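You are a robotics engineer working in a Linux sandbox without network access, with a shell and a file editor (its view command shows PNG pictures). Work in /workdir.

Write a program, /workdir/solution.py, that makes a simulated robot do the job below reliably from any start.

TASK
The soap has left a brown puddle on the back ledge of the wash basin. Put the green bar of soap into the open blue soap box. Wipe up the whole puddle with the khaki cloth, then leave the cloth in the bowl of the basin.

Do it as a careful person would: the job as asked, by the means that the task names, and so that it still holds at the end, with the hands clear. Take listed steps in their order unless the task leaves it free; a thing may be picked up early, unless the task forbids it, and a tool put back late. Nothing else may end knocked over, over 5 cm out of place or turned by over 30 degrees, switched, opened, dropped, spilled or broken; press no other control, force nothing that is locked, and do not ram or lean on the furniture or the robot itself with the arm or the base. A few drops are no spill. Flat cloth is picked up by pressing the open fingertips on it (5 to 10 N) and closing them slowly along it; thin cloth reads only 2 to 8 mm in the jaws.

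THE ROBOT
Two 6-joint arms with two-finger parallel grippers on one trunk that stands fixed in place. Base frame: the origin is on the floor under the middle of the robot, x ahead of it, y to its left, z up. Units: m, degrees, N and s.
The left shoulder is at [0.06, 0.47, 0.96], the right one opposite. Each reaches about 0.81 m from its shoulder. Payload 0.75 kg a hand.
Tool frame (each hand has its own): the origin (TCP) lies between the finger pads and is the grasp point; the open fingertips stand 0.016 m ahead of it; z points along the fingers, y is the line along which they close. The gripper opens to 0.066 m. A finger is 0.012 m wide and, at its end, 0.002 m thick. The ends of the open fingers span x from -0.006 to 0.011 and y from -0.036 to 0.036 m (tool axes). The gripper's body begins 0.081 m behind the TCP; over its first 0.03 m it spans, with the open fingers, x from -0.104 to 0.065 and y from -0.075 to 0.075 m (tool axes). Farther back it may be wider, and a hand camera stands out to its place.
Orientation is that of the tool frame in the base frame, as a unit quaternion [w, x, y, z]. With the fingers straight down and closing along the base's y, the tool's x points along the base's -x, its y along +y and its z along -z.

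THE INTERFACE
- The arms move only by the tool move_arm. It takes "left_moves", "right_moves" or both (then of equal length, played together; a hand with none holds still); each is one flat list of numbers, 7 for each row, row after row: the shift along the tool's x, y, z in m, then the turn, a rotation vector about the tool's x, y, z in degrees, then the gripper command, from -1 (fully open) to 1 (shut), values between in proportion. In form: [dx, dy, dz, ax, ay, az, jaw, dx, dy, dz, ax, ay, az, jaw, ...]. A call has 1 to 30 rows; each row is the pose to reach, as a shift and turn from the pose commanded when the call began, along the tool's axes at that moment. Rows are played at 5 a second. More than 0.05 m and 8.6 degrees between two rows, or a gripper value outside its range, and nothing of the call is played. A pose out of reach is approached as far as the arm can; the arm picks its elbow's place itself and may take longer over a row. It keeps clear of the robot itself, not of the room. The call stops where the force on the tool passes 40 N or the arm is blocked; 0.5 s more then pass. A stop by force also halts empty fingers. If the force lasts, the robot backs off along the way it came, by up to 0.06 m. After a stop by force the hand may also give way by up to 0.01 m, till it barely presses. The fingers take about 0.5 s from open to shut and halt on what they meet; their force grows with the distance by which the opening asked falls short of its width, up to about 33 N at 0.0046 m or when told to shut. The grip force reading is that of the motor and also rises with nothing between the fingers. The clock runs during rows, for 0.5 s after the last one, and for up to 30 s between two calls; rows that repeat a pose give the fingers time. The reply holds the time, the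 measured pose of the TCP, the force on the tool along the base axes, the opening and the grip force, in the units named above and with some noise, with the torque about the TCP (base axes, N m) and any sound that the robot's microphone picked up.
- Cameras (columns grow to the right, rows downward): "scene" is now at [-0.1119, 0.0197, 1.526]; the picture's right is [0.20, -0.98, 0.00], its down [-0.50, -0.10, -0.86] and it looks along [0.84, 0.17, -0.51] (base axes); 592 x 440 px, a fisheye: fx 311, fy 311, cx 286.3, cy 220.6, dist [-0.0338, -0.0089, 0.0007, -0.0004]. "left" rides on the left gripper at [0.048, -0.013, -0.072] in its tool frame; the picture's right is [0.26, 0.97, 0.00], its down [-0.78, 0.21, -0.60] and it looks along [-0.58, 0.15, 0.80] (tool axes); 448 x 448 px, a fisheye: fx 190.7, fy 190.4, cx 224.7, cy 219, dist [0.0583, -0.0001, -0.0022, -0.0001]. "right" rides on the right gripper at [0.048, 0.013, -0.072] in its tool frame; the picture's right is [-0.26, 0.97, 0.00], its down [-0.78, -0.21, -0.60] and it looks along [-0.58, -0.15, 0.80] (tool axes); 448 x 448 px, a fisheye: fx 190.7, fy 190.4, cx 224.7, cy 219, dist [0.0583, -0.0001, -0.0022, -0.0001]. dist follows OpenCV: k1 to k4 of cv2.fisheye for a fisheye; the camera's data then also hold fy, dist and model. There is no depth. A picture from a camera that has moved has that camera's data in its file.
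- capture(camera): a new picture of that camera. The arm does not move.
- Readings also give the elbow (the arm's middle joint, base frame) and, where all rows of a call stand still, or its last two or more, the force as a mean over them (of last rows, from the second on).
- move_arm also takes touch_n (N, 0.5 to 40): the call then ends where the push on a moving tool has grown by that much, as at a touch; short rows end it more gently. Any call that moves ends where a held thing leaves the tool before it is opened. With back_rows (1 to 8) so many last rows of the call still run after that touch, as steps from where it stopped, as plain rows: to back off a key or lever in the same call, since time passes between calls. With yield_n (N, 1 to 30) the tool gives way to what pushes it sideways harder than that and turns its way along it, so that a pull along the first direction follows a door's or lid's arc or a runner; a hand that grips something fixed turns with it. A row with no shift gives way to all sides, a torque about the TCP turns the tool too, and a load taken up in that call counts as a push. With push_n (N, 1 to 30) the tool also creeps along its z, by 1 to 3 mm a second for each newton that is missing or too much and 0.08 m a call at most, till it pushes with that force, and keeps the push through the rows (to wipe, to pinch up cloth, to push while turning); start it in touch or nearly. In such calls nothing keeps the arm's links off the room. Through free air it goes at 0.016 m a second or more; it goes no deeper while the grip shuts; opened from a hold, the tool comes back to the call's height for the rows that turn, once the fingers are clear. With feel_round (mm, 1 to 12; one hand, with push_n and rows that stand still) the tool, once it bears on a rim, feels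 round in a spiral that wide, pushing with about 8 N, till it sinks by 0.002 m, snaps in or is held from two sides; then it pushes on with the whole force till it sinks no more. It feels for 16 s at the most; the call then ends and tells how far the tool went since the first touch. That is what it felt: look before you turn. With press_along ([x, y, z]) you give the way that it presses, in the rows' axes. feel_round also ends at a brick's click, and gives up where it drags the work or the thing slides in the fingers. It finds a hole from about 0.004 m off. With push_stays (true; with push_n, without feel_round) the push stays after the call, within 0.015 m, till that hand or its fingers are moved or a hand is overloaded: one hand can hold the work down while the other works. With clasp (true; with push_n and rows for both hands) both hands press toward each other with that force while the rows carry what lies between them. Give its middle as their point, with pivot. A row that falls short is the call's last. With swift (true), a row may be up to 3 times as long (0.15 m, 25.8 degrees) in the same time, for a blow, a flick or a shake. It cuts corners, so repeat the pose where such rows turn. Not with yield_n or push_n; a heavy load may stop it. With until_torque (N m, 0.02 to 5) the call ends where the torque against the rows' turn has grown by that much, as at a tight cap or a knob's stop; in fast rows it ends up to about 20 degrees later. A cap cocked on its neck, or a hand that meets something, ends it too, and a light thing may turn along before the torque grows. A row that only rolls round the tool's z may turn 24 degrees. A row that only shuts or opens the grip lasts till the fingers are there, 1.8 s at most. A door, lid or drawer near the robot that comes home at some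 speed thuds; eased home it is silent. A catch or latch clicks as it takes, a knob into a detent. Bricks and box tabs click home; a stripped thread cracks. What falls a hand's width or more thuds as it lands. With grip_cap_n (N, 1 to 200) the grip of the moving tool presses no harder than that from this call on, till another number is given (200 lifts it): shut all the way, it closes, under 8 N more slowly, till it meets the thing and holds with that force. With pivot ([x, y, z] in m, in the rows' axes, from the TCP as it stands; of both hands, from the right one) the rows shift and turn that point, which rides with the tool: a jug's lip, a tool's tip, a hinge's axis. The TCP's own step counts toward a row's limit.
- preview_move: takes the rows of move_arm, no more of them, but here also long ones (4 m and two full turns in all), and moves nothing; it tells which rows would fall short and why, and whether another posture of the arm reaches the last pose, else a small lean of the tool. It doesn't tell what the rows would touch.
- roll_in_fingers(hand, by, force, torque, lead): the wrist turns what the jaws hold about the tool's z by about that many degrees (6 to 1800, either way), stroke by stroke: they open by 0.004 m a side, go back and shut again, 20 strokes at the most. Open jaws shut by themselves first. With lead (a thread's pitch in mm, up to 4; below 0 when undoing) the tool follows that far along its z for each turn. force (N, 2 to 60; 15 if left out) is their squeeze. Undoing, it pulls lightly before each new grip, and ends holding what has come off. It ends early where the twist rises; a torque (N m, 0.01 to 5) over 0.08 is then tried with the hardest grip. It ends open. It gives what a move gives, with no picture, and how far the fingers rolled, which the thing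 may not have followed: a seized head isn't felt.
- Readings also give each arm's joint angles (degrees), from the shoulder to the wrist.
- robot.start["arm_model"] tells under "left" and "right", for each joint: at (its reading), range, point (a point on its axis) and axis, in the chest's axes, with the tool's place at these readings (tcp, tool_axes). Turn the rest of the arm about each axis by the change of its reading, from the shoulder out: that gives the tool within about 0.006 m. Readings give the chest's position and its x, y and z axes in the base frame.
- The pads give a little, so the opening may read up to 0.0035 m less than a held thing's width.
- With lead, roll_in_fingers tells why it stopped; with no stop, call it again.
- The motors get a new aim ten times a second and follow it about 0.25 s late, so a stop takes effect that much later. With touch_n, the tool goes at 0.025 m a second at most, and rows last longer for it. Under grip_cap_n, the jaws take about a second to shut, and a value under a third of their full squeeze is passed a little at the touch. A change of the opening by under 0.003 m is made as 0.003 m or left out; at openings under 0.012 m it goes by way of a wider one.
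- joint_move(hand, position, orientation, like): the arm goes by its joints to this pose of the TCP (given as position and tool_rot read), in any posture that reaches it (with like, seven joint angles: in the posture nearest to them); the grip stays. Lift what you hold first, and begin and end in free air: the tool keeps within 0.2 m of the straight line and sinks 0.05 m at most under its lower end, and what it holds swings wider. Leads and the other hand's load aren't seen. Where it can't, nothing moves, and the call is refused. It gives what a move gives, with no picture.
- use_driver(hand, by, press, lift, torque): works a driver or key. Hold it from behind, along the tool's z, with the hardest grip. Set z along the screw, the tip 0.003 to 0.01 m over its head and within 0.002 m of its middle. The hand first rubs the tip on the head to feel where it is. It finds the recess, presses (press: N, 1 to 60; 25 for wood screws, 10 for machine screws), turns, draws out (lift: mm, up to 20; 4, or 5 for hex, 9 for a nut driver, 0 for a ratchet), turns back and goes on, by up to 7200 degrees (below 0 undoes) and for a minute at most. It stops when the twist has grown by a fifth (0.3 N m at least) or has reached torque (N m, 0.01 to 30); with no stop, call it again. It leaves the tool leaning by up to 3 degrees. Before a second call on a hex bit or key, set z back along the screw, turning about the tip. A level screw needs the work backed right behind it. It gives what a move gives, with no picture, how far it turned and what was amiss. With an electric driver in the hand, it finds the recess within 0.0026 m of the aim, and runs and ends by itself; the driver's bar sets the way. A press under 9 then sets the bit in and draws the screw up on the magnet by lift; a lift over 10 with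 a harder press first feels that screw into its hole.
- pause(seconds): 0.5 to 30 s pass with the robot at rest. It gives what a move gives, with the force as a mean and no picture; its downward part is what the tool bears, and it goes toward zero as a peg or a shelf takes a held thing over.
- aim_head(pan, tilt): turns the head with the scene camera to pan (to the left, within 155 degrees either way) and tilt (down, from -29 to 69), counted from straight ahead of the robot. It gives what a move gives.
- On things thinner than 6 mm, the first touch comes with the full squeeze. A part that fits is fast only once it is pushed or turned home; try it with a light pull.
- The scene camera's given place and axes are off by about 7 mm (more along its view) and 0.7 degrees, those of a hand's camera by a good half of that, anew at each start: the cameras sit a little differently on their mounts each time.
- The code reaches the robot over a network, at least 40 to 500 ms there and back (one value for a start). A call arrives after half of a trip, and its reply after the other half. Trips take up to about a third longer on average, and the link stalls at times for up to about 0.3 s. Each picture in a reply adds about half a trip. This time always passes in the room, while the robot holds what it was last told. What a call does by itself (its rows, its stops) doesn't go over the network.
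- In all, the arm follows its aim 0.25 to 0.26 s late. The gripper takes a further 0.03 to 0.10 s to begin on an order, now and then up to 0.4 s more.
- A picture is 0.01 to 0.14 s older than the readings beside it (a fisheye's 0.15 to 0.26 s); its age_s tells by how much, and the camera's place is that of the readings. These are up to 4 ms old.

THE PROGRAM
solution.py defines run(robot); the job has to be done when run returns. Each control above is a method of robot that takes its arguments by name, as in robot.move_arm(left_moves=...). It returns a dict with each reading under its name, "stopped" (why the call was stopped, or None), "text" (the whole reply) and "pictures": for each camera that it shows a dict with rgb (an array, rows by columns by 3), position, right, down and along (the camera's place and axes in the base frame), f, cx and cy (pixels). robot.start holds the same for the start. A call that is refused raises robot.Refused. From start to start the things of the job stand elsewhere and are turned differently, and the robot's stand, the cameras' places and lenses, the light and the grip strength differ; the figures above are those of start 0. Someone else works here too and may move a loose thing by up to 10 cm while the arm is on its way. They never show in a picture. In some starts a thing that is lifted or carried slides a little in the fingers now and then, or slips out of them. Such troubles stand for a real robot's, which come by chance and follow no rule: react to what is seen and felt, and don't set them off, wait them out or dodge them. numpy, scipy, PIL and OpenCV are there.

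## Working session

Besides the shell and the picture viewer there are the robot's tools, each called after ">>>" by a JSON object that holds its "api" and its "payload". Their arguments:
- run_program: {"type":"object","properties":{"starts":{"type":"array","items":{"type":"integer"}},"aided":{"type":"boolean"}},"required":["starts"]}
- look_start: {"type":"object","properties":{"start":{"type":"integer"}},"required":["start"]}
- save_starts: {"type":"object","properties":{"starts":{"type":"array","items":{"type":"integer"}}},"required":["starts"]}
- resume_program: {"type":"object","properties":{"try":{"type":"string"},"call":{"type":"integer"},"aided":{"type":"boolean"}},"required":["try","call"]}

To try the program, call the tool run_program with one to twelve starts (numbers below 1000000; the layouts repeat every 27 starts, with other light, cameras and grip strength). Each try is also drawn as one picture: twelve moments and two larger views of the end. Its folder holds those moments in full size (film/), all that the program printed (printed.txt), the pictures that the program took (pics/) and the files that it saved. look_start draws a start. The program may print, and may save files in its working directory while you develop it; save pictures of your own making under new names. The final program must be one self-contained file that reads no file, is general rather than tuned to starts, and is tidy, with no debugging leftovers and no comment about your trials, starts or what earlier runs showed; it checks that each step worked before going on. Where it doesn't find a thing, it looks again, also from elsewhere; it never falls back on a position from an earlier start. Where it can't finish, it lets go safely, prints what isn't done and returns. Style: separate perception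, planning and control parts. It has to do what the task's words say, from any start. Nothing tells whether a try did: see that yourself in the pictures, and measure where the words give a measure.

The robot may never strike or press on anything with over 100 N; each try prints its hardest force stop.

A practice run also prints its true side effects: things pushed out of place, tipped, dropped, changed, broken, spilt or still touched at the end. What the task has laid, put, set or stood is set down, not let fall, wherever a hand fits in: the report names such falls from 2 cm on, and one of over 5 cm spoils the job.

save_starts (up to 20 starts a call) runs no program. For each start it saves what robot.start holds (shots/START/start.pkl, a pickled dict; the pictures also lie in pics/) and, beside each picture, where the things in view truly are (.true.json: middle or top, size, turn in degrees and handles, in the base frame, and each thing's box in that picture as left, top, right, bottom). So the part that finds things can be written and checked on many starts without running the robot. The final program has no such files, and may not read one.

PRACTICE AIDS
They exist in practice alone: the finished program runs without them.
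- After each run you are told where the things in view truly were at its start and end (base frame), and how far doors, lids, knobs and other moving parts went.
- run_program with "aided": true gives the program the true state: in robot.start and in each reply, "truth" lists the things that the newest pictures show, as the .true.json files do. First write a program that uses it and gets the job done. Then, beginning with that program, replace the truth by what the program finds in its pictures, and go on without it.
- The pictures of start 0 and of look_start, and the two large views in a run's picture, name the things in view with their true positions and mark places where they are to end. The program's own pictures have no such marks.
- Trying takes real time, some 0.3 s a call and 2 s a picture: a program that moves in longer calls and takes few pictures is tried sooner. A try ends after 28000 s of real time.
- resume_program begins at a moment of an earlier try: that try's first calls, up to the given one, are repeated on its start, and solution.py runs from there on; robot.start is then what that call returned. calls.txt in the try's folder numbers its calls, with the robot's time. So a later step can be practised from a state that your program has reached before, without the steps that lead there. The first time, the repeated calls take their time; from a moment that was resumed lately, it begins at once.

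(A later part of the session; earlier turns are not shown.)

View /workdir/dev/a.png

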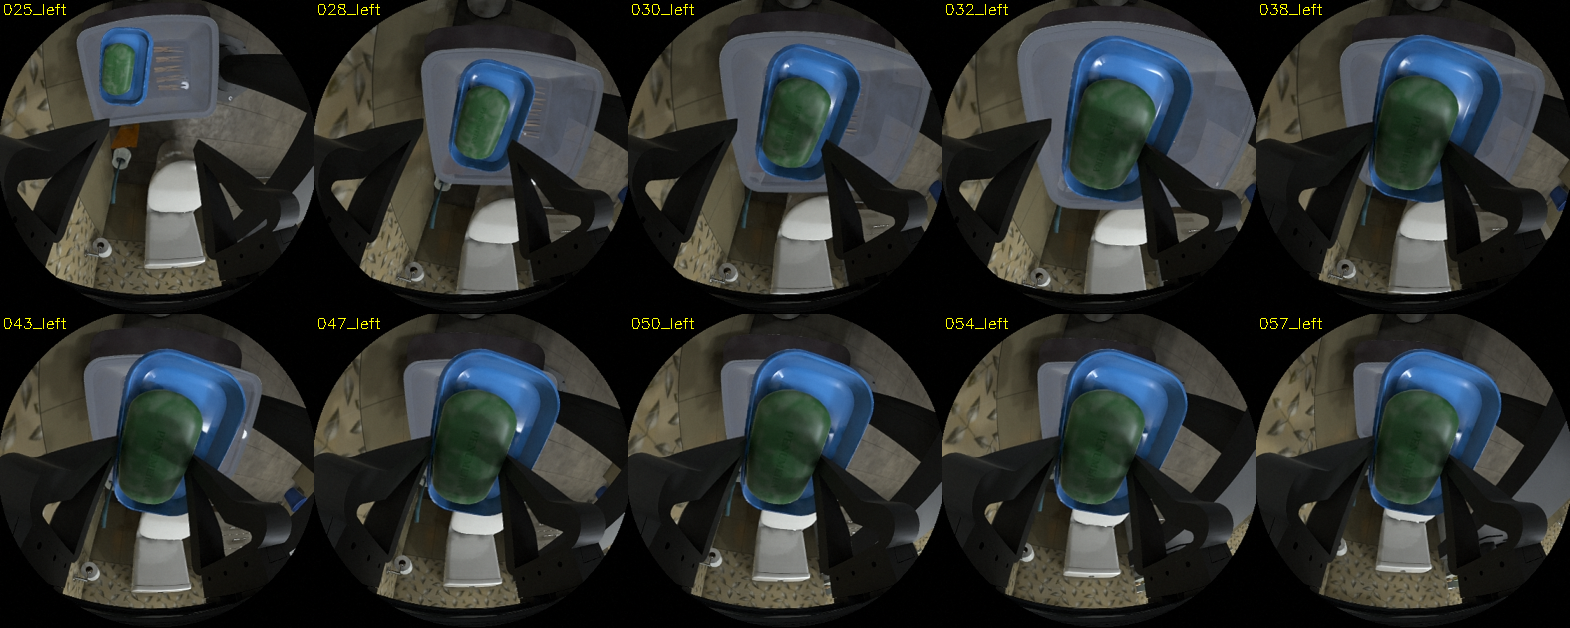

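```bash
cd /workdir/dev; ls; cat mk.sh mkh.sh; wc -l p*.py; cat p0_head.py p1_perc.py
```

```text
a.png
b.png
col.py
dbg.py
e1.py
e2.py
e3.py
e4.py
e5.py
ev.py
explib.py
fing.py
fing2.py
fr.py
geo.py
hack_soap.py
kin.py
lay.py
ledge.py
meas.py
mk.sh
mkh.sh
ov.py
p0_head.py
p1_perc.py
p2_plan.py
p3_arm.py
p4_soap.py
p5_cloth.py
perc.py
shape.py
show.py
sl.sh
sm.py
t1.py
t10.py
t11.py
t2.py
t3.py
t4.py
t5.py
t6.py
t7.py
t8.py
t9.py
tint.py
v1.py
x1.py
x2.py
cd /workdir/dev; cat p0_head.py p1_perc.py p2_plan.py p3_arm.py p4_soap.py p5_cloth.py > perc.py; python -c "import perc" && cat perc.py dbg.py > ../solution.py
cd /workdir/dev; sh mk.sh; python - "$@" <<'P'
import sys
s=open('../solution.py').read()
open('../solution.py','w').write(s.replace('#HACK\n',''.join(open(f).read() for f in sys.argv[1:])))
P
    98 p0_head.py
   384 p1_perc.py
   235 p2_plan.py
   149 p3_arm.py
   156 p4_soap.py
   191 p5_cloth.py
  1213 perc.py
  2426 total
"""Put the soap into its box, wipe up the puddle and leave the cloth in the bowl.

The left hand moves the soap, the right hand works with the cloth. The file has three parts:
perception (pictures to poses), planning (poses to reachable, clear hand poses) and control.
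Lengths are in metres and angles in radians unless a name or a comment says otherwise.
"""
from dataclasses import dataclass
from itertools import chain

import cv2
import numpy as np
from scipy.ndimage import map_coordinates
from scipy.optimize import least_squares, minimize
from scipy.spatial.transform import Rotation
from scipy.stats import siegelslopes

UP = np.array([0.0, 0.0, 1.0])

# The gripper, in tool axes.
FULL_OPENING = 0.066
FINGERTIP = np.array([0.011, 0.0, 0.016])
GRIPPER_BODY = np.array([[x, y, z] for x in np.linspace(-0.106, 0.065, 7)
                         for y in np.linspace(-0.075, 0.075, 5) for z in (-0.081, -0.108, -0.135)])
FINGER_BACKS = np.array([[x, side * (0.036 + 0.5 * back), 0.016 - back] for x in (-0.012, 0.016)
                         for side in (1, -1) for back in (0.0, 0.025, 0.05, 0.075)])
SOAP_IN_HAND = np.array([0.005, 0.0, 0.0095])
PINCH_OPENING = 0.058
FINGER_OUTLINE = np.array([[0.0163, 0.0537, -0.019], [0.011, 0.033, 0.016],
                           [0.001, 0.033, 0.016], [-0.011, 0.036, -0.019]])

LOWEST_REACH = 0.5

# The things: length, width and height.
SOAP_SIZE = np.array([0.081, 0.049, 0.026])
BOX_SIZE = np.array([0.130, 0.082, 0.023])
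BOX_FLOOR = np.array([0.104, 0.058])
BOX_FLOOR_DEPTH = 0.008

# The basin, in its own frame: origin on the ledge at the middle of the wall, x into the wall.
LEDGE_HEIGHT = 0.85
LEDGE_DEPTH = 0.115
BASIN_HALF_WIDTH = 0.28
BASIN_DEPTH = 0.44
WALL_BEAD = 0.008
BOWL_DEPTH = 0.09
BOWL_MIDDLE = np.array([-0.235, 0.0, -0.084])
BOWL_FLOOR = np.array([0.17, 0.22])
SHELF_EDGE = np.array([-0.125, 0.0, 0.25])
# The tap's body, spout and lever, each as a rod: one end, the other end, the radius.
TAP = [([-0.05, 0.0, 0.0], [-0.05, 0.0, 0.12], 0.026),
       ([-0.05, 0.0, 0.055], [-0.152, 0.0, 0.068], 0.021),
       ([-0.05, 0.0, 0.13], [-0.105, 0.0, 0.135], 0.014)]


class Unfinished(Exception):
    """A step could not be done."""


def turn_z(angle):
    return Rotation.from_rotvec(angle * UP).as_matrix()


def wrap(angle, period=2 * np.pi):
    return (angle + period / 2) % period - period / 2


@dataclass
class Pose:
    """A frame: its origin and its axes (as columns) in the base frame."""
    p: np.ndarray
    R: np.ndarray

    def to_base(self, points):
        return np.asarray(points) @ self.R.T + self.p

    def to_own(self, points):
        return (np.asarray(points) - self.p) @ self.R

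    def shifted(self, shift):
        return Pose(self.p + shift, self.R)

    def compose(self, inner):
        return Pose(self.to_base(inner.p), self.R @ inner.R)

    def relative(self, other):
        return Pose(self.to_own(other.p), self.R.T @ other.R)

    def turn_to(self, other):
        return Rotation.from_matrix(self.R.T @ other.R).as_rotvec()

    def towards(self, other, part):
        turn = Rotation.from_rotvec(part * self.turn_to(other)).as_matrix()
        return Pose(self.p + part * (other.p - self.p), self.R @ turn)

    @property
    def yaw(self):
        return np.arctan2(self.R[1, 0], self.R[0, 0])


# ======================================================================================
# Perception
# ======================================================================================

def camera_pose(picture):
    axes = np.array([picture["right"], picture["down"], picture["along"]], float).T
    return Pose(np.array(picture["position"], float), Rotation.from_matrix(axes).as_matrix())


def white_of(picture):
    """The colour of the brightest white in a picture."""
    pixels = np.asarray(picture["rgb"], np.float32).reshape(-1, 3)
    level = pixels.min(axis=1)
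    return pixels[level >= np.percentile(level, 98)].mean(axis=0)


class View:
    """A white-balanced fisheye picture with its camera, and the hand's pose if it rides on one."""

    def __init__(self, picture, white, camera=None, tool=None, opening=FULL_OPENING):
        self.rgb = np.asarray(picture["rgb"], np.float32) * np.float32(white.mean() / white)
        self.camera = camera or camera_pose(picture)
        self.tool, self.opening = tool, opening
        self.focal = np.array([picture["f"], picture.get("fy", picture["f"])], float)
        self.centre = np.array([picture["cx"], picture["cy"]], float)
        self.angles = np.linspace(0.0, 1.7, 400)
        self.radii = self.angles * np.polyval([*picture["dist"][::-1], 1.0], self.angles ** 2)

    def project(self, points):
        local = self.camera.to_own(points)
        off_axis = np.maximum(np.hypot(local[..., 0], local[..., 1]), 1e-9)
        radius = np.interp(np.arctan2(off_axis, local[..., 2]), self.angles, self.radii)
        return self.centre + self.focal * local[..., :2] * (radius / off_axis)[..., None]

    def rays(self, pixels):
        flat = (np.asarray(pixels, float) - self.centre) / self.focal
        radius = np.maximum(np.linalg.norm(flat, axis=-1, keepdims=True), 1e-9)
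        angle = np.interp(radius, self.radii, self.angles)
        return np.concatenate([flat * np.sin(angle) / radius, np.cos(angle)], -1) @ self.camera.R.T

    def at_height(self, pixels, height):
        rays = self.rays(pixels)
        return self.camera.p + rays * (height - self.camera.p[2]) / np.minimum(rays[..., 2:], -0.05)

    def sample(self, image, points):
        """The image's values where a 2-D array of points appears."""
        pixels = self.project(points).astype(np.float32)
        return cv2.remap(image, pixels[..., 0], pixels[..., 1], cv2.INTER_LINEAR)

    def log_colours(self, blur):
        return np.log(cv2.GaussianBlur(self.rgb, (0, 0), blur) + 6.0).transpose(2, 0, 1)

    def blind(self):
        """The pixels that show no room: the picture's edge, the lens's rim and the fingers."""
        mask = np.ones(self.rgb.shape[:2], np.uint8)
        mask[1:-1, 1:-1] = 0
        if self.tool is not None:
            rows, columns = np.indices(mask.shape)
            mask |= np.hypot(columns - self.centre[0], rows - self.centre[1]) > 0.485 * len(mask)
            for side in (1, -1):
                outline = finger_outline(side, self.opening, length=2.2)
                pixels = self.project(self.tool.to_base(outline))
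                cv2.fillPoly(mask, [np.round(pixels).astype(np.int32)], 1)
        return mask > 0


def grow(mask, radius):
    disc = cv2.getStructuringElement(cv2.MORPH_ELLIPSE, (2 * radius + 1, 2 * radius + 1))
    return cv2.dilate(mask.astype(np.uint8), disc) > 0


def shrink(mask, radius):
    return ~grow(~mask, radius)


def pixels_of(mask):
    return np.argwhere(mask)[:, ::-1]


def filled_hull(mask):
    hull = cv2.convexHull(pixels_of(mask).astype(np.int32))
    return cv2.fillConvexPoly(np.zeros(mask.shape, np.uint8), hull, 1) > 0


def blobs(mask, least):
    """The connected parts of a mask that have at least so many pixels, the largest first."""
    _, labels, stats, _ = cv2.connectedComponentsWithStats(mask.astype(np.uint8))
    areas = stats[1:, cv2.CC_STAT_AREA]
    return [labels == k + 1 for k in np.argsort(-areas) if areas[k] >= least]


# ---- Where a hand's camera truly sits ----

def finger_outline(side, opening, length=1.0):
    """Points round a fingertip: along its outer edge, across its end, back along its inner edge."""
    outer, tip_front, tip_back, inner = FINGER_OUTLINE
    points = np.vstack([np.linspace(tip_front + length * (outer - tip_front), tip_front, 14)[:-1],
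                        np.linspace(tip_front, tip_back, 7)[:-1],
                        np.linspace(tip_back, tip_back + length * (inner - tip_back), 14)])
    return (points - [0.0, (FULL_OPENING - opening) / 2, 0.0]) * [1, side, 1]


def mount_error(views):
    """The camera's shift from its given place (tool axes), told by the outline of the fingers."""
    probes = []
    for view in views:
        grey = cv2.GaussianBlur(view.rgb.mean(axis=2), (0, 0), 1.0)
        for side in (1, -1):
            outline = view.tool.to_base(finger_outline(side, view.opening, length=0.8))
            steps = np.diff(view.project(outline), axis=0)
            outward = side * steps[:, ::-1] * [-1, 1] / np.linalg.norm(steps, axis=1)[:, None]
            probes.append((view, grey, (outline[1:] + outline[:-1]) / 2, outward))

    def contrast(shifts):
        total = 0.0
        for view, grey, points, outward in probes:
            pixels = view.project(points - (shifts @ view.tool.R.T)[:, None])
            outside, inside = (map_coordinates(grey, (pixels + way * outward)[..., ::-1].T, order=1)
                               for way in (1.2, -1.2))
            total += np.arcsinh((outside - inside) / 8.0).mean(axis=0)
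        return total / len(probes)

    across, along = np.linspace(-0.011, 0.011, 23), np.linspace(-0.016, 0.016, 13)
    grid = np.stack(np.meshgrid(across, across, along), -1).reshape(-1, 3)
    grid = grid @ views[0].tool.relative(views[0].camera).R.T
    best = grid[np.argmax(contrast(grid))]
    simplex = best + np.vstack([np.zeros(3), 0.001 * np.eye(3)])
    return minimize(lambda shift: -contrast(shift[None])[0], best, method="Nelder-Mead",
                    options={"initial_simplex": simplex, "xatol": 5e-5}).x


# ---- The soap and its box: convex bodies fitted to their coloured outlines ----

def oval(length, width, height, squareness):
    """Points round a superellipse at a height."""
    angles = np.linspace(0.0, 2 * np.pi, 48, endpoint=False)
    circle = np.column_stack([np.cos(angles), np.sin(angles)])
    flat = np.sign(circle) * np.abs(circle) ** (2 / squareness) * [length / 2, width / 2]
    return np.column_stack([flat, np.full(len(flat), height)])


def soap_body(length=0.0796, width=0.0478, squareness=3.5, edge=0.007):
    angles = np.linspace(-np.pi / 2, np.pi / 2, 9)
    insets, heights = 2 * edge * (1 - np.cos(angles)), SOAP_SIZE[2] / 2 * np.sin(angles)
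    return np.vstack([oval(length - inset, width - inset, height, squareness)
                      for inset, height in zip(insets, heights)])


def box_body(length=0.1296, width=0.081, squareness=4.2, top=0.0068, foot=0.012, belt=-0.003):
    half = BOX_SIZE[2] / 2
    return np.vstack([oval(length - inset, width - inset, height, squareness)
                      for inset, height in ((top, half), (0.0, belt), (foot, -half))])


BODIES = {"soap": soap_body(), "box": box_body()}


def colour_masks(view):
    red, green, blue = view.log_colours(0.8)
    return {"soap": green - np.maximum(red, blue) > 0.15,
            "box": np.minimum((blue - red) / 2, blue - green) > 0.21}


def cone_gaps(view, rays, corners):
    """How far (pixels) each ray passes outside the convex cone of some directions."""
    axis = (corners / np.linalg.norm(corners, axis=1)[:, None]).mean(axis=0)
    frame = np.linalg.svd(axis[None])[2]
    frame *= np.sign(frame[0] @ axis)
    seen, corners = (v[:, 1:] / np.maximum(v[:, :1], 1e-3) for v in (rays @ frame.T, corners @ frame.T))
    hull = corners[cv2.convexHull(corners.astype(np.float32), returnPoints=False)[:, 0]]
    edges = np.roll(hull, -1, axis=0) - hull
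    normals = edges[:, ::-1] * [1, -1] / np.maximum(np.linalg.norm(edges, axis=1), 1e-12)[:, None]
    return (seen @ normals.T - (hull * normals).sum(axis=1)).max(axis=1) * view.focal[0]


def outline_gaps(view, body, pose, rays):
    return cone_gaps(view, rays, pose.to_base(body) - view.camera.p)


def sightings(view, name, height):
    """For the largest patches of a thing's colour: its mask, and what may hide more of it."""
    masks, hidden = colour_masks(view), view.blind()
    if name == "box":
        for soap in blobs(masks["soap"] & ~hidden, 100)[:1]:
            hidden = hidden | filled_hull(soap)
    parts = blobs(masks[name] & ~hidden, 30)
    places = [view.at_height(pixels_of(part).mean(axis=0), height) for part in parts]
    reach = np.ptp(BODIES[name][:, 0]) * (1.0 if name == "box" else 0.5)
    for place in places[:3]:
        yield np.any([part for part, other in zip(parts, places)
                      if np.linalg.norm(other - place) < reach], axis=0), hidden


def outline_rays(view, mask, hidden):
    """Rays along the mask's convex outline, where that is the thing's own."""
    rim = grow(mask, 1) & ~shrink(mask, 1)
    rays = view.rays(pixels_of(rim))
    rays = rays[(cone_gaps(view, rays, rays) > -3.5) & ~grow(hidden, 4)[rim]]
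    return rays[::max(1, len(rays) // 200)]


def fit_body(view, body, rays, guess, height_play, tilt_play):
    """The pose near a guess whose outline runs through the rays, and the misfit in pixels."""
    def pose_of(x):
        tilt = Rotation.from_rotvec([x[4], x[5], 0.0]).as_matrix()
        return Pose(guess.p + x[:3], turn_z(guess.yaw + x[3]) @ tilt)

    def residuals(x, softness):
        gaps = outline_gaps(view, body, pose_of(x), rays)
        gaps = np.sign(gaps) * softness * np.sqrt(np.log1p((gaps / softness) ** 2))
        priors = x / [0.1, 0.1, height_play, 1.0, tilt_play, tilt_play]
        return np.concatenate([gaps * np.sqrt(25 / len(rays)), priors])

    x = np.zeros(6)
    for softness in (12.0, 1.5):
        x = least_squares(residuals, x, args=(softness,), x_scale=[0.01] * 3 + [0.2] * 3,
                          ftol=1e-4, max_nfev=25).x
    pose = pose_of(x)
    return pose, np.minimum(np.abs(outline_gaps(view, body, pose, rays)), 8.0).mean()


def overlap(view, body, pose, mask, hidden):
    """How well the body covers the mask's hull and nothing else that is in view (0 to 1)."""
    sparse = np.zeros_like(mask)
    sparse[::3, ::3] = True
    rays = view.rays(pixels_of(sparse & ~hidden))
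    expected = outline_gaps(view, body, pose, rays) < 0
    seen = cone_gaps(view, rays, view.rays(pixels_of(mask & ~shrink(mask, 1)))) < 0.5
    return (expected & seen).sum() / max((expected | seen).sum(), 1)


def level_guess(view, body, mask, height):
    """A level pose from the mask's middle and long axis; its size tells the height if need be."""
    pixels = pixels_of(mask)
    if height is None:
        spread = view.at_height(pixels, view.camera.p[2] - 1.0)[:, :2].astype(np.float32)
        area = cv2.contourArea(cv2.convexHull(body[:, :2].astype(np.float32)))
        height = view.camera.p[2] - np.sqrt(area / max(cv2.contourArea(cv2.convexHull(spread)), 1e-6))
    points = view.at_height(pixels, height)
    long_axis = np.linalg.eigh(np.cov(points[:, :2].T))[1][:, 1]
    return Pose(points.mean(axis=0), turn_z(np.arctan2(long_axis[1], long_axis[0])))


def find_body(view, name, last=None, height_play=0.02, tilt_play=0.1):
    """The pose of the soap or the box, or None. `last` is where it was believed to be."""
    body, height = BODIES[name], None if last is None else last.p[2]
    for mask, hidden in sightings(view, name, height or view.camera.p[2] - 0.3):
        rays = outline_rays(view, mask, hidden)
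        if len(rays) < 30:
            continue
        level = level_guess(view, body, mask, height)
        guesses = [last] * (last is not None) + [level, Pose(level.p, level.R @ turn_z(np.pi / 2))]
        best, least = None, 3.0
        for guess in guesses:
            pose, misfit = fit_body(view, body, rays, guess, height_play if last else 0.1, tilt_play)
            misfit += 8 * (1 - overlap(view, body, pose, mask, hidden))
            if misfit < least - 0.2 and pose.p[2] > LOWEST_REACH:
                best, least = pose, misfit
            if least < 1.3:
                break
        if best is not None:
            return best
    return None


# ---- The basin, the cloth and the puddle ----

def basin_outline_distance(points):
    """About how far points (basin frame) lie outside the basin's outline; below 0 inside."""
    x, y = points[..., 0], np.abs(points[..., 1])
    straight, bow = 0.22, BASIN_DEPTH - 0.22
    front = np.maximum(-x - straight, 0.0)
    reach = ((front / bow) ** 2.8 + (y / BASIN_HALF_WIDTH) ** 2.8) ** (1 / 2.8)
    return np.maximum(x, (reach - 1) * np.where(front > y, bow, BASIN_HALF_WIDTH))


def grid(x_range, y_range, step, height):
    x, y = np.meshgrid(np.arange(*x_range, step), np.arange(*y_range, step), indexing="ij")
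    return np.stack([x, y, np.full_like(x, height)], axis=-1)


def basin_surface(points):
    """About how high the basin's top is over points (basin frame): 0 but in the bowl."""
    x, y = points[..., 0] + 0.225, points[..., 1]
    reach = (np.abs(x) / np.where(x > 0, 0.225 - LEDGE_DEPTH, 0.19)) ** 3 + (np.abs(y) / 0.25) ** 3
    return -BOWL_DEPTH * np.maximum(1 - reach, 0.0)


def find_basin(view):
    """The basin's frame, from matching its outline to the white in a view from above, or None."""
    step = 0.003
    red, green, blue = view.log_colours(0.6)
    white = (np.abs(red - blue) < 0.2) & (blue > np.percentile(blue, 98) - 0.55)
    floor_plan = grid((0.0, 1.05), (-0.95, 0.6), step, LEDGE_HEIGHT)
    seen = view.sample(white.astype(np.float32), floor_plan)
    around = grid((-0.52, 0.09), (-0.37, 0.37), step, 0.0)
    best, most = None, 0.4
    for yaw in np.radians(np.arange(-14.0, 14.1, 1.0)):
        own = around @ turn_z(yaw)
        distance = basin_outline_distance(own - [WALL_BEAD, 0.0, 0.0])
        weight = np.where(own[..., 0] > -0.28, 1.0, 0.2) * (np.abs(distance) < 0.02)
        template = np.float32(-np.sign(distance) * weight / (weight.sum() / 2))
        _, score, _, (column, row) = cv2.minMaxLoc(cv2.matchTemplate(seen, template, cv2.TM_CCORR))
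        if score > most:
            best, most = Pose(floor_plan[row, column] - around[0, 0], turn_z(yaw)), score
    return best


class BasinMap:
    """What one view shows on the basin's top, on a grid of cells."""
    STEP = 0.002

    def __init__(self, view, basin):
        self.basin, self.own = basin, grid((-0.47, 0.07), (-0.34, 0.34), self.STEP, 0.0)
        self.own[..., 2] = basin_surface(self.own)
        self.points, self.viewpoint = basin.to_base(self.own), basin.to_own(view.camera.p)
        self.seen = view.sample(np.float32(~view.blind()), self.points) > 0.9
        red, green, blue = (view.sample(colour, self.points) for colour in view.log_colours(0.7))
        outside = basin_outline_distance(self.own)
        inner = self.seen & (outside < -0.02) if np.any(self.seen & (outside < -0.02)) else outside < 0
        bright = inner & (blue >= np.percentile(blue[inner], 75))
        red, green, blue = (colour - np.median(colour[bright]) for colour in (red, green, blue))
        self.tint, self.olive, self.light = red - blue, 2 * green - red - blue, red
        self.white = self.seen & (np.abs(self.tint) < 0.18) & (blue > -0.7)

        x, y = self.own[..., 0], self.own[..., 1]
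        self.back = self.edge(0, (x > -0.06) & (np.abs(y) < BASIN_HALF_WIDTH - 0.02))
        self.left = self.edge(1, (np.abs(x + 0.14) < 0.11) & (y > BASIN_HALF_WIDTH - 0.06))
        within = (outside < 0.04) & (x < (0.0 if self.back is None else np.median(self.back[:, 0])))
        porcelain = blobs(grow(shrink(self.white & within, 2), 2), 250)
        self.top = self.seen & filled_hull(np.any(porcelain, axis=0)) if porcelain else self.white

    def edge(self, axis, zone):
        """The places in a zone where white gives way to tan along an axis; None if too few."""
        tan = self.seen & (self.tint > 0.18)
        for step in range(2, 7):
            zone = zone & np.roll(self.white, step, axis) & np.roll(tan, -step, axis)
        return self.own[zone] if zone.sum() > 30 else None

    def camera_roll(self):
        """The turn (rotation vector) by which the camera must be off for the wall to run askew."""
        if self.back is None or np.ptp(self.back[:, 1]) < 0.1:
            return np.zeros(3)
        slope, x = siegelslopes(self.back[:, 0], self.back[:, 1])
        normal = np.cross([slope, 1.0, 0.0], [x, 0.0, 0.0] - self.viewpoint)
        return self.basin.R[:, 0] * np.clip(normal[1] / normal[2], -0.14, 0.14)

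    def aligned_basin(self):
        """The basin's frame, shifted to the edges in view; less so to the far, slanting back one."""
        x = 0.0 if self.back is None else 0.75 * (np.median(self.back[:, 0]) - WALL_BEAD)
        y = 0.0 if self.left is None else np.median(self.left[:, 1]) - BASIN_HALF_WIDTH
        return self.basin.shifted(self.basin.R @ [x, y, 0.0])

    def cloth(self):
        """The cloth's cells, or None."""
        khaki = grow(shrink(self.top & (self.tint > 0.25) & (self.olive > 0.11), 1), 1)
        patches = blobs(grow(shrink(shrink(grow(khaki, 4), 4), 5), 5), 350)
        return patches[0] if patches else None

    def bare(self):
        """The cells that show the porcelain, clean or stained."""
        return shrink(self.top & (self.light > -0.7) & (self.olive < 0.1), 2)

    def puddle(self):
        """The cells of the largest brown patch with white round it, or None."""
        brown = self.bare() & (self.tint > 0.22) & (self.light > -0.5)
        for patch in blobs(grow(shrink(brown, 2), 2), 100):
            around = grow(patch, 6) & ~grow(patch, 3) & self.seen
            if around.any() and self.white[around].mean() > 0.4:
                return patch
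        return None

    def stains(self, low, high):
        """Of a rectangle on the ledge (basin frame): which cells show, and the brown area (m2)."""
        area = np.all((self.own[..., :2] > low) & (self.own[..., :2] < high), axis=-1)
        bare = self.bare()
        around = grow(area, 20) & bare
        if not around.any():
            return bare[area], 0.0
        clean = min(np.percentile(self.tint[around], 30), 0.06)
        glare = grow(self.light > np.percentile(self.light[around], 75) + 0.15, 2)
        brown = grow(shrink(area & bare & ~glare & (self.tint > clean + 0.09), 1), 1)
        return bare[area], brown.sum() * self.STEP ** 2
```

```bash
cd /workdir/dev; cat p2_plan.py p3_arm.py
```

```text
# ======================================================================================
# Planning
# ======================================================================================

class Kinematics:
    """One arm's joints, from the model that the robot gives."""

    def __init__(self, start, side):
        model = start["arm_model"][side]
        chest = Pose(np.array(start["chest position"]), np.array(start["chest axes"]).T)
        self.at, self.limits = np.radians(model["at"]), np.radians(model["range"])
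        self.points, self.axes = chest.to_base(model["point"]), model["axis"] @ chest.R.T
        tool_axes = Rotation.from_matrix(chest.R @ np.transpose(model["tool_axes"])).as_matrix()
        self.tool = Pose(chest.to_base(model["tcp"]), tool_axes)
        self.easy = self.limits + np.radians([[10, -10], [10, -5], [0, 0], [24, -10],
                                              [120, -120], [120, -10], [15, -15]])

    def forward(self, joints):
        """The tool's pose and its Jacobian."""
        link, points, axes = Pose(np.zeros(3), np.eye(3)), [], []
        turns = Rotation.from_rotvec(self.axes * (joints - self.at)[:, None]).as_matrix()
        for point, axis, turn in zip(self.points, self.axes, turns):
            points.append(link.to_base(point))
            axes.append(link.R @ axis)
            link = link.compose(Pose(point - turn @ point, turn))
        tool = link.compose(self.tool)
        return tool, np.vstack([np.cross(axes, tool.p - np.array(points)).T, np.transpose(axes)])

    def inverse(self, pose, joints):
        """The joints for a pose, sought from given ones, and whether they reach it."""
        weights = np.array([1.0, 1.0, 1.0, 0.2, 0.2, 0.2])
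        for _ in range(40):
            tool, jacobian = self.forward(joints)
            error = weights * np.concatenate([pose.p - tool.p, tool.R @ tool.turn_to(pose)])
            if np.linalg.norm(error) < 5e-5:
                return joints, True
            jacobian = weights[:, None] * jacobian
            step = jacobian.T @ np.linalg.solve(jacobian @ jacobian.T + 5e-5 * np.eye(6), error)
            joints = np.clip(joints + step * min(1.0, 0.5 / np.abs(step).max()), *self.limits.T)
        return joints, False

    def reaches(self, pose, joints):
        """Whether the arm gets there with room to spare in every joint."""
        joints, found = self.inverse(pose, joints)
        return found and np.all((self.easy[:, 0] <= joints) & (joints <= self.easy[:, 1]))

    def outward(self, point):
        """The level direction from the shoulder to a point."""
        way = (point - self.points[0]) * [1, 1, 0]
        return way / np.linalg.norm(way)

    def least_lean(self, point, yaw, joints, lean=np.zeros(3)):
        """`lean` with as little added away from the shoulder as it takes to reach the point."""
        for more in np.radians(np.arange(0.0, 46.0, 3.0)):
            total = lean + more * self.outward(point)
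            if self.reaches(hand_pose(point, yaw, total), joints):
                return total
        return None


def hand_pose(point, yaw, lean=np.zeros(3)):
    """Fingers down, closing across the direction `yaw`, their tips swung by the angle `lean`."""
    swing = Rotation.from_rotvec(np.cross(lean, UP)).as_matrix()
    return Pose(np.asarray(point, float), swing @ turn_z(yaw) @ np.diag([-1.0, 1.0, -1.0]))


def plan_lookout(kinematics, joints, point):
    """A pose that looks down from a point without turning the hand far; None if out of reach."""
    yaw = wrap(kinematics.forward(joints)[0].yaw + np.pi)
    point = point + 0.035 * turn_z(yaw)[:, 0]
    lean = kinematics.least_lean(point, yaw, joints)
    return None if lean is None else hand_pose(point, yaw, lean)


def basin_gap(hand, basin):
    """How far the gripper's body stays from the basin, seen from above."""
    body = basin.to_own(hand.to_base(GRIPPER_BODY))
    return np.maximum(basin_outline_distance(body), body[:, 2]).min()


def finger_gaps(hand, box):
    """How far each open finger (+y, -y) stays from the soap box, seen from above."""
    fingers = [[[x, side * 0.042, 0.006] for x in (-0.006, 0.011)] for side in (1, -1)]
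    corner = 0.026
    beyond = np.abs(box.to_own(hand.to_base(fingers))[..., :2]) - (BOX_SIZE[:2] / 2 - corner)
    gaps = np.linalg.norm(np.maximum(beyond, 0.0), axis=-1) + np.minimum(beyond.max(axis=-1), 0.0)
    return gaps.min(axis=1) - corner


def soap_seat(box):
    """Where the soap's middle is when it lies in the box."""
    return box.p + UP * (SOAP_SIZE[2] / 2 - BOX_FLOOR_DEPTH)


def lies_in_box(soap, box):
    offset = (soap.p - soap_seat(box)) @ turn_z(box.yaw)
    return (np.all(np.abs(offset) < [0.019, 0.011, 0.015])
            and abs(wrap(soap.yaw - box.yaw, np.pi)) < np.radians(25))


def holding(point, yaw, lean, held=SOAP_IN_HAND):
    """The hand's pose that brings the place `held` (tool axes) to a point."""
    axes = hand_pose(point, yaw, lean).R
    return Pose(point - axes @ held, axes)


def crowding(hand, basin):
    """A cost for coming near the basin."""
    return 60 * max(0.0, 0.04 - basin_gap(hand, basin))


def yaw_choices(thing, hand, free):
    """The hand's two yaws along a thing; unless it is free to turn, only the nearer one."""
    near = hand.yaw + np.pi + wrap(thing.yaw - hand.yaw, np.pi)
    return (near, near + np.pi) if free else (near,)


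def plan_soap_drop(kinematics, joints, box, basin, held=SOAP_IN_HAND, free=True):
    """The best pose for setting the soap in the box and its cost; None if it is out of reach."""
    hand, best, least = kinematics.forward(joints)[0], None, np.inf
    for yaw in yaw_choices(box, hand, free):
        lean = kinematics.least_lean(soap_seat(box), yaw, joints)
        if lean is not None:
            drop = holding(soap_seat(box), yaw, lean, held)
            cost = (0.3 * np.linalg.norm(hand.turn_to(drop)) + crowding(drop, basin)
                    + 2 * np.linalg.norm(drop.R[2] - hand.R[2]))
            if cost < least:
                best, least = drop, cost
    return best, least


def plan_soap_grasp(kinematics, joints, soap, box, basin, free):
    """The best pose for taking the soap on to the box; None if it is out of reach."""
    hand, best, least = kinematics.forward(joints)[0], None, np.inf
    for yaw in yaw_choices(soap, hand, free):
        lean = kinematics.least_lean(soap.p, yaw, joints)
        if lean is not None:
            grasp = holding(soap.p, yaw, lean)
            _, onward = plan_soap_drop(kinematics, kinematics.inverse(grasp, joints)[0], box, basin)
            cost = 0.3 * np.linalg.norm(hand.turn_to(grasp)) + crowding(grasp, basin) + onward
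            if cost < least:
                best, least = grasp, cost
    if best is None:
        return None
    plus, minus = np.clip(-finger_gaps(best, box), 0.0, 0.006)
    return best.shifted(best.R[:, 1] * (minus - plus))


def over_basin(basin, tips, yaw, lean):
    """The pose with the fingertips at a point (basin frame), leaning along its yaw (degrees)."""
    yaw = basin.yaw + np.radians(yaw)
    return holding(basin.to_base(tips), yaw, np.radians(lean) * turn_z(yaw)[:, 0], FINGERTIP)


def clearance(basin, places, axes):
    """How far the hand stays from the tap, wall, shelf and rim, at each of several TCP places."""
    cloud = np.vstack([GRIPPER_BODY, FINGER_BACKS]) @ axes.T
    points = basin.to_own(np.asarray(places)[..., None, :] + cloud)
    gaps = np.minimum(-points[..., 0], (SHELF_EDGE - points)[..., ::2].max(axis=-1) + 0.01)
    for first, last, radius in TAP:
        rod, offset = np.subtract(last, first), points - first
        along = np.clip(offset @ rod / (rod @ rod), 0.0, 1.0)
        gaps = np.minimum(gaps, np.linalg.norm(offset - along[..., None] * rod, axis=-1) - radius)
    body = points[..., :len(GRIPPER_BODY), :]
    over_rim = np.maximum(body[..., 2] - basin_surface(body), basin_outline_distance(body))
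    return np.minimum(gaps.min(axis=-1), over_rim.min(axis=-1))


def plan_route(basin, start, goal):
    """The poses on a way to the goal: straight if that is clear, else round the tap's front."""
    way = [start.towards(goal, part) for part in np.linspace(0.0, 1.0, 15)]
    gaps = [clearance(basin, pose.p, pose.R) for pose in way]
    tips = basin.to_own([pose.to_base(FINGERTIP) for pose in way])
    heights = tips[:, 2] - basin_surface(tips)
    if all(min(values) > min(values[0], values[-1], 0.025) - 0.005 for values in (gaps, heights)):
        return [goal]
    corners = [basin.to_own(pose.p) for pose in (start, goal)]
    corners = [basin.to_base([min(x, -0.26), y, max(z, 0.05)]) for x, y, z in corners]
    return [Pose(corners[0], start.R), Pose(corners[1], goal.R), goal]


def plan_pinch(kinematics, joints, chart, cloth):
    """The pose with both fingertips on the cloth where the hand is clearest; None if there is none."""
    basin, hand = chart.basin, kinematics.forward(joints)[0]
    inset = cv2.distanceTransform(cloth.astype(np.uint8), cv2.DIST_L2, 5) * chart.STEP
    cells = np.argwhere((inset > 0.006)[::2, ::2]) * 2
    spots = chart.own[cells[:, 0], cells[:, 1]]
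    slope = np.ptp([basin_surface(spots + [x, y, 0.0]) for x in (-0.022, 0.01) for y in (-0.03, 0.03)], axis=0)
    merit = (np.minimum(inset[cells[:, 0], cells[:, 1]], 0.02) - 0.7 * slope
             - 0.12 * np.linalg.norm(spots - chart.own[cloth].mean(axis=0), axis=1))
    options = []
    for yaw in (-5, 12, 35, 65, -30):
        across = turn_z(np.radians(yaw))[:2, 1] * (PINCH_OPENING / 2 + 0.002) / chart.STEP
        margin = np.min([map_coordinates(inset, (cells + side * across).T, order=1) for side in (1, -1)], axis=0)
        for lean in (34, 15):
            pose = over_basin(basin, np.zeros(3), yaw, lean)
            places = pose.p + spots @ basin.R.T
            gaps = clearance(basin, places, pose.R)
            score = (merit + 2 * np.minimum(margin, 0.008) + np.minimum(gaps, 0.035)
                     - 0.008 * np.linalg.norm(hand.turn_to(pose)))
            k = np.argmax(np.where(gaps > 0.004, score, -1.0))
            if gaps[k] > 0.004:
                options.append((score[k], Pose(places[k], pose.R)))
    options.sort(key=lambda option: -option[0])
    return next((pose for _, pose in options if kinematics.reaches(pose, joints)), None)


def kept_clear(basin, pose, gap):
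    """The pose, shifted level by as little as it takes to keep a gap to the tap and the wall."""
    shifts = grid((-0.024, 0.001), (-0.024, 0.025), 0.003, 0.0).reshape(-1, 3) @ basin.R.T
    gaps = np.minimum(clearance(basin, pose.p + shifts, pose.R), gap)
    return pose.shifted(shifts[np.argmax(gaps - 0.1 * np.linalg.norm(shifts, axis=1))])


def plan_strokes(basin, low, high):
    """The poses for wiping to and fro over a rectangle on the ledge, lane by lane."""
    start, end = low[1] - 0.025, min(high[1] + 0.008, BASIN_HALF_WIDTH - 0.028)
    lanes = np.maximum(np.interp([0.55, 0.75, 0.35], [0, 1], [low[0], high[0]]), 0.02 - LEDGE_DEPTH)
    places = [[x, y, 0.0] for x in lanes for y in (start, end)] + [[lanes[-1], start, 0.0]]
    return [kept_clear(basin, over_basin(basin, place, 18, 42), 0.022) for place in places]


def plan_way_into_bowl(basin):
    """Down the bowl's side and past its middle, so that trailing cloth follows, then to its floor."""
    shifts = [[-0.03, 0.05, 0.05], [-0.035, -0.045, 0.034], [-0.025, -0.015, 0.018]]
    return [over_basin(basin, [-0.17, 0.12, 0.01], 10, 32),
            *(over_basin(basin, BOWL_MIDDLE + shift, 0, 23) for shift in shifts)]


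def lies_in_bowl(points):
    """Whether cloth that covers these points (basin frame) lies on the bowl's floor."""
    middle = points.mean(axis=0) - BOWL_MIDDLE
    return np.all(np.abs(middle[:2]) < 0.4 * BOWL_FLOOR) and np.mean(points[:, 2] < -0.01) > 0.9


# ======================================================================================
# Control
# ======================================================================================

STILL = Pose(np.zeros(3), np.eye(3))
PARKING = {"left": np.array([0.32, 0.27, 1.04]), "right": np.array([0.31, -0.44, 1.08])}


def steps_between(start, goal, length, angle):
    return int(np.ceil(max(np.linalg.norm(goal.p - start.p) / length,
                           np.linalg.norm(start.turn_to(goal)) / angle, 1e-6)))


class Arm:
    """Moves one hand to given readings, making up for the sag and friction of its joints.

    A joint's command lies SAG off its place, and up to `play` ahead along the way it last went.
    `lead` tells how much of that play is taken up, from -1 to 1. `twist` is how the hand is
    known to be turned from its reading; `pose` and all goals have it included.
    """
    SAG = np.radians([0.0, -0.7, 0.0, 0.0, 0.0, -0.7, 0.17])
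    PLAY = np.radians([0.15, 1.0, 0.01, 0.3, 0.07, 0.18, 0.15])

    def __init__(self, robot, side):
        self.robot, self.side = robot, side
        self.kinematics = Kinematics(robot.start, side)
        self.play, self.lead, self.jaw = self.PLAY, np.zeros(7), -1.0
        self.twist = STILL
        self.read(robot.start)

    def read(self, reply):
        w, x, y, z = reply[self.side + "_tool_rot"]
        self.pose = Pose(np.array(reply[self.side + "_position"], float),
                         Rotation.from_quat([x, y, z, w]).as_matrix() @ self.twist.R)
        angles = np.radians(reply[self.side + "_joint angles"])
        self.joints, _ = self.kinematics.inverse(self.pose, angles)
        self.opening, self.stopped = reply[self.side + "_opening"], reply["stopped"]

    def note_turn(self, turn):
        """Takes note that the hand truly stands turned by a rotation vector from its pose."""
        more = Pose(np.zeros(3), Rotation.from_rotvec(turn @ self.pose.R).as_matrix())
        self.twist, self.pose = self.twist.compose(more), self.pose.compose(more)
        self.kinematics.tool = self.kinematics.tool.compose(more)

    def command(self, joints, lead):
        return self.kinematics.forward(joints + self.SAG + lead * self.play)[0]

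    def send(self, rows, **options):
        """Plays rows of (pose relative to the present command, jaw)."""
        numbers = [float(number) for pose, jaw in rows for number in
                   (*self.twist.R @ pose.p, *self.twist.R @ np.degrees(STILL.turn_to(pose)), jaw)]
        self.jaw = rows[-1][1]
        self.read(self.robot.move_arm(**{self.side + "_moves": numbers}, **options))

    def travel(self, goal, step):
        """One straight move, or as much of it as fits in a call."""
        start, joints, lead = self.pose, self.joints, self.lead
        commands = [self.command(joints, lead)]
        count = steps_between(start, goal, step, step * 4.5)
        for k in range(1, count + 1):
            reached, _ = self.kinematics.inverse(start.towards(goal, k / count), joints)
            joints, lead = reached, np.clip(lead + 20 * (reached - joints) / self.play, -1.0, 1.0)
            last, command = commands[-1], self.command(joints, lead)
            parts = steps_between(last, command, max(step * 1.5, 0.015), 0.14)
            commands += [last.towards(command, (j + 1) / parts) for j in range(parts)]
            if len(commands) > 24:
                break
        self.send([(commands[0].relative(pose), self.jaw) for pose in commands[1:30] + commands[-1:]])
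        if count <= 2 and not self.stopped:
            overshoot = (self.joints - joints) * (lead - self.lead) / 2
            self.play = np.clip(self.play - 0.4 * overshoot, 0.6 * self.PLAY, 1.2 * self.PLAY)
        self.lead = lead

    def move(self, goal, within=0.005, step=0.025, tries=5):
        """Goes straight to a pose; tells whether the hand got there."""
        for _ in range(tries):
            self.travel(goal, step)
            off = np.linalg.norm(goal.p - self.pose.p)
            turn = np.linalg.norm(self.pose.turn_to(goal))
            if self.stopped or off < within and turn < 0.04:
                break
        return not self.stopped and off < within + 0.006 and turn < 0.1

    def rise(self, height, step=0.015):
        """Goes straight up to a height, unless it is there already."""
        if self.pose.p[2] < height - 0.005:
            self.move(self.pose.shifted((height - self.pose.p[2]) * UP), 0.008, step, tries=3)

    def park(self):
        """Draws the hand back to its place in front of the body, fingers down."""
        place = PARKING[self.side]
        self.rise(place[2] - 0.1, step=0.025)
        self.move(hand_pose(place, self.pose.yaw + np.pi), 0.02, tries=3)

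    def set_opening(self, opening, rows=4, **options):
        """Moves the fingers evenly over so many rows, then gives them time."""
        first, last = 1 - 2 * np.clip(np.array([self.opening, opening]) / FULL_OPENING, 0.0, 1.0)
        jaws = np.linspace(first, last, rows + 1)[1:]
        self.send([(STILL, jaw) for jaw in (*jaws, last, last)], **options)

    def pressing(self, force):
        """The options that keep the tool pushing straight down."""
        return {"push_n": force, "press_along": (self.twist.R @ -self.pose.R[2]).tolist()}

    def press(self, force, rows):
        self.send([(STILL, self.jaw)] * rows, **self.pressing(force))

    def slide(self, point, force, slack):
        """Slides level to a point while pushing down; the arm trails by `slack` round its shoulder."""
        way = (point - self.pose.p) * [1, 1, 0]
        around = np.cross(UP, self.kinematics.outward(point))
        way = (way + slack * np.sign(way @ around) * around) @ self.pose.R
        parts = np.linspace(0.0, 1.0, min(int(np.linalg.norm(way) / 0.01), 28) + 2)[1:]
        self.send([(STILL.shifted(part * way), self.jaw) for part in parts], **self.pressing(force))


class Eyes:
    """Takes pictures and hands them on as views, with the hands' cameras in their true places."""

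    def __init__(self, robot, arms):
        self.robot = robot
        pictures = robot.start["pictures"]
        self.whites = {name: white_of(picture) for name, picture in pictures.items()}
        self.mounts = {arm: camera_pose(pictures[arm.side]).relative(arm.pose) for arm in arms}
        self.samples = {arm: [] for arm in arms}
        self.shifts = {arm: np.zeros(3) for arm in arms}

    def scene(self, pan, tilt):
        self.robot.aim_head(pan=float(pan), tilt=float(tilt))
        return View(self.robot.capture(camera="scene")["pictures"]["scene"], self.whites["scene"])

    def scene_of(self, point):
        """A view with the head turned to a point."""
        x, y, z = point - self.robot.start["pictures"]["scene"]["position"]
        return self.scene(np.degrees(np.arctan2(y, x)), np.degrees(np.arctan2(-z, np.hypot(x, y))))

    def hand(self, arm, calibrate=False):
        """With `calibrate`, the fingers are open and free, and the view helps place the camera."""
        picture = self.robot.capture(camera=arm.side)["pictures"][arm.side]
        white, camera = self.whites[arm.side], camera_pose(picture)
        reading = camera.compose(self.mounts[arm])
        tool = reading.compose(arm.twist)
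        camera = tool.compose(reading.relative(camera))
        if calibrate and len(self.samples[arm]) < 5:
            self.samples[arm].append(View(picture, white, camera, tool, arm.opening))
            self.shifts[arm] = mount_error(self.samples[arm])
        return View(picture, white, camera.shifted(tool.R @ self.shifts[arm]), tool, arm.opening)
```

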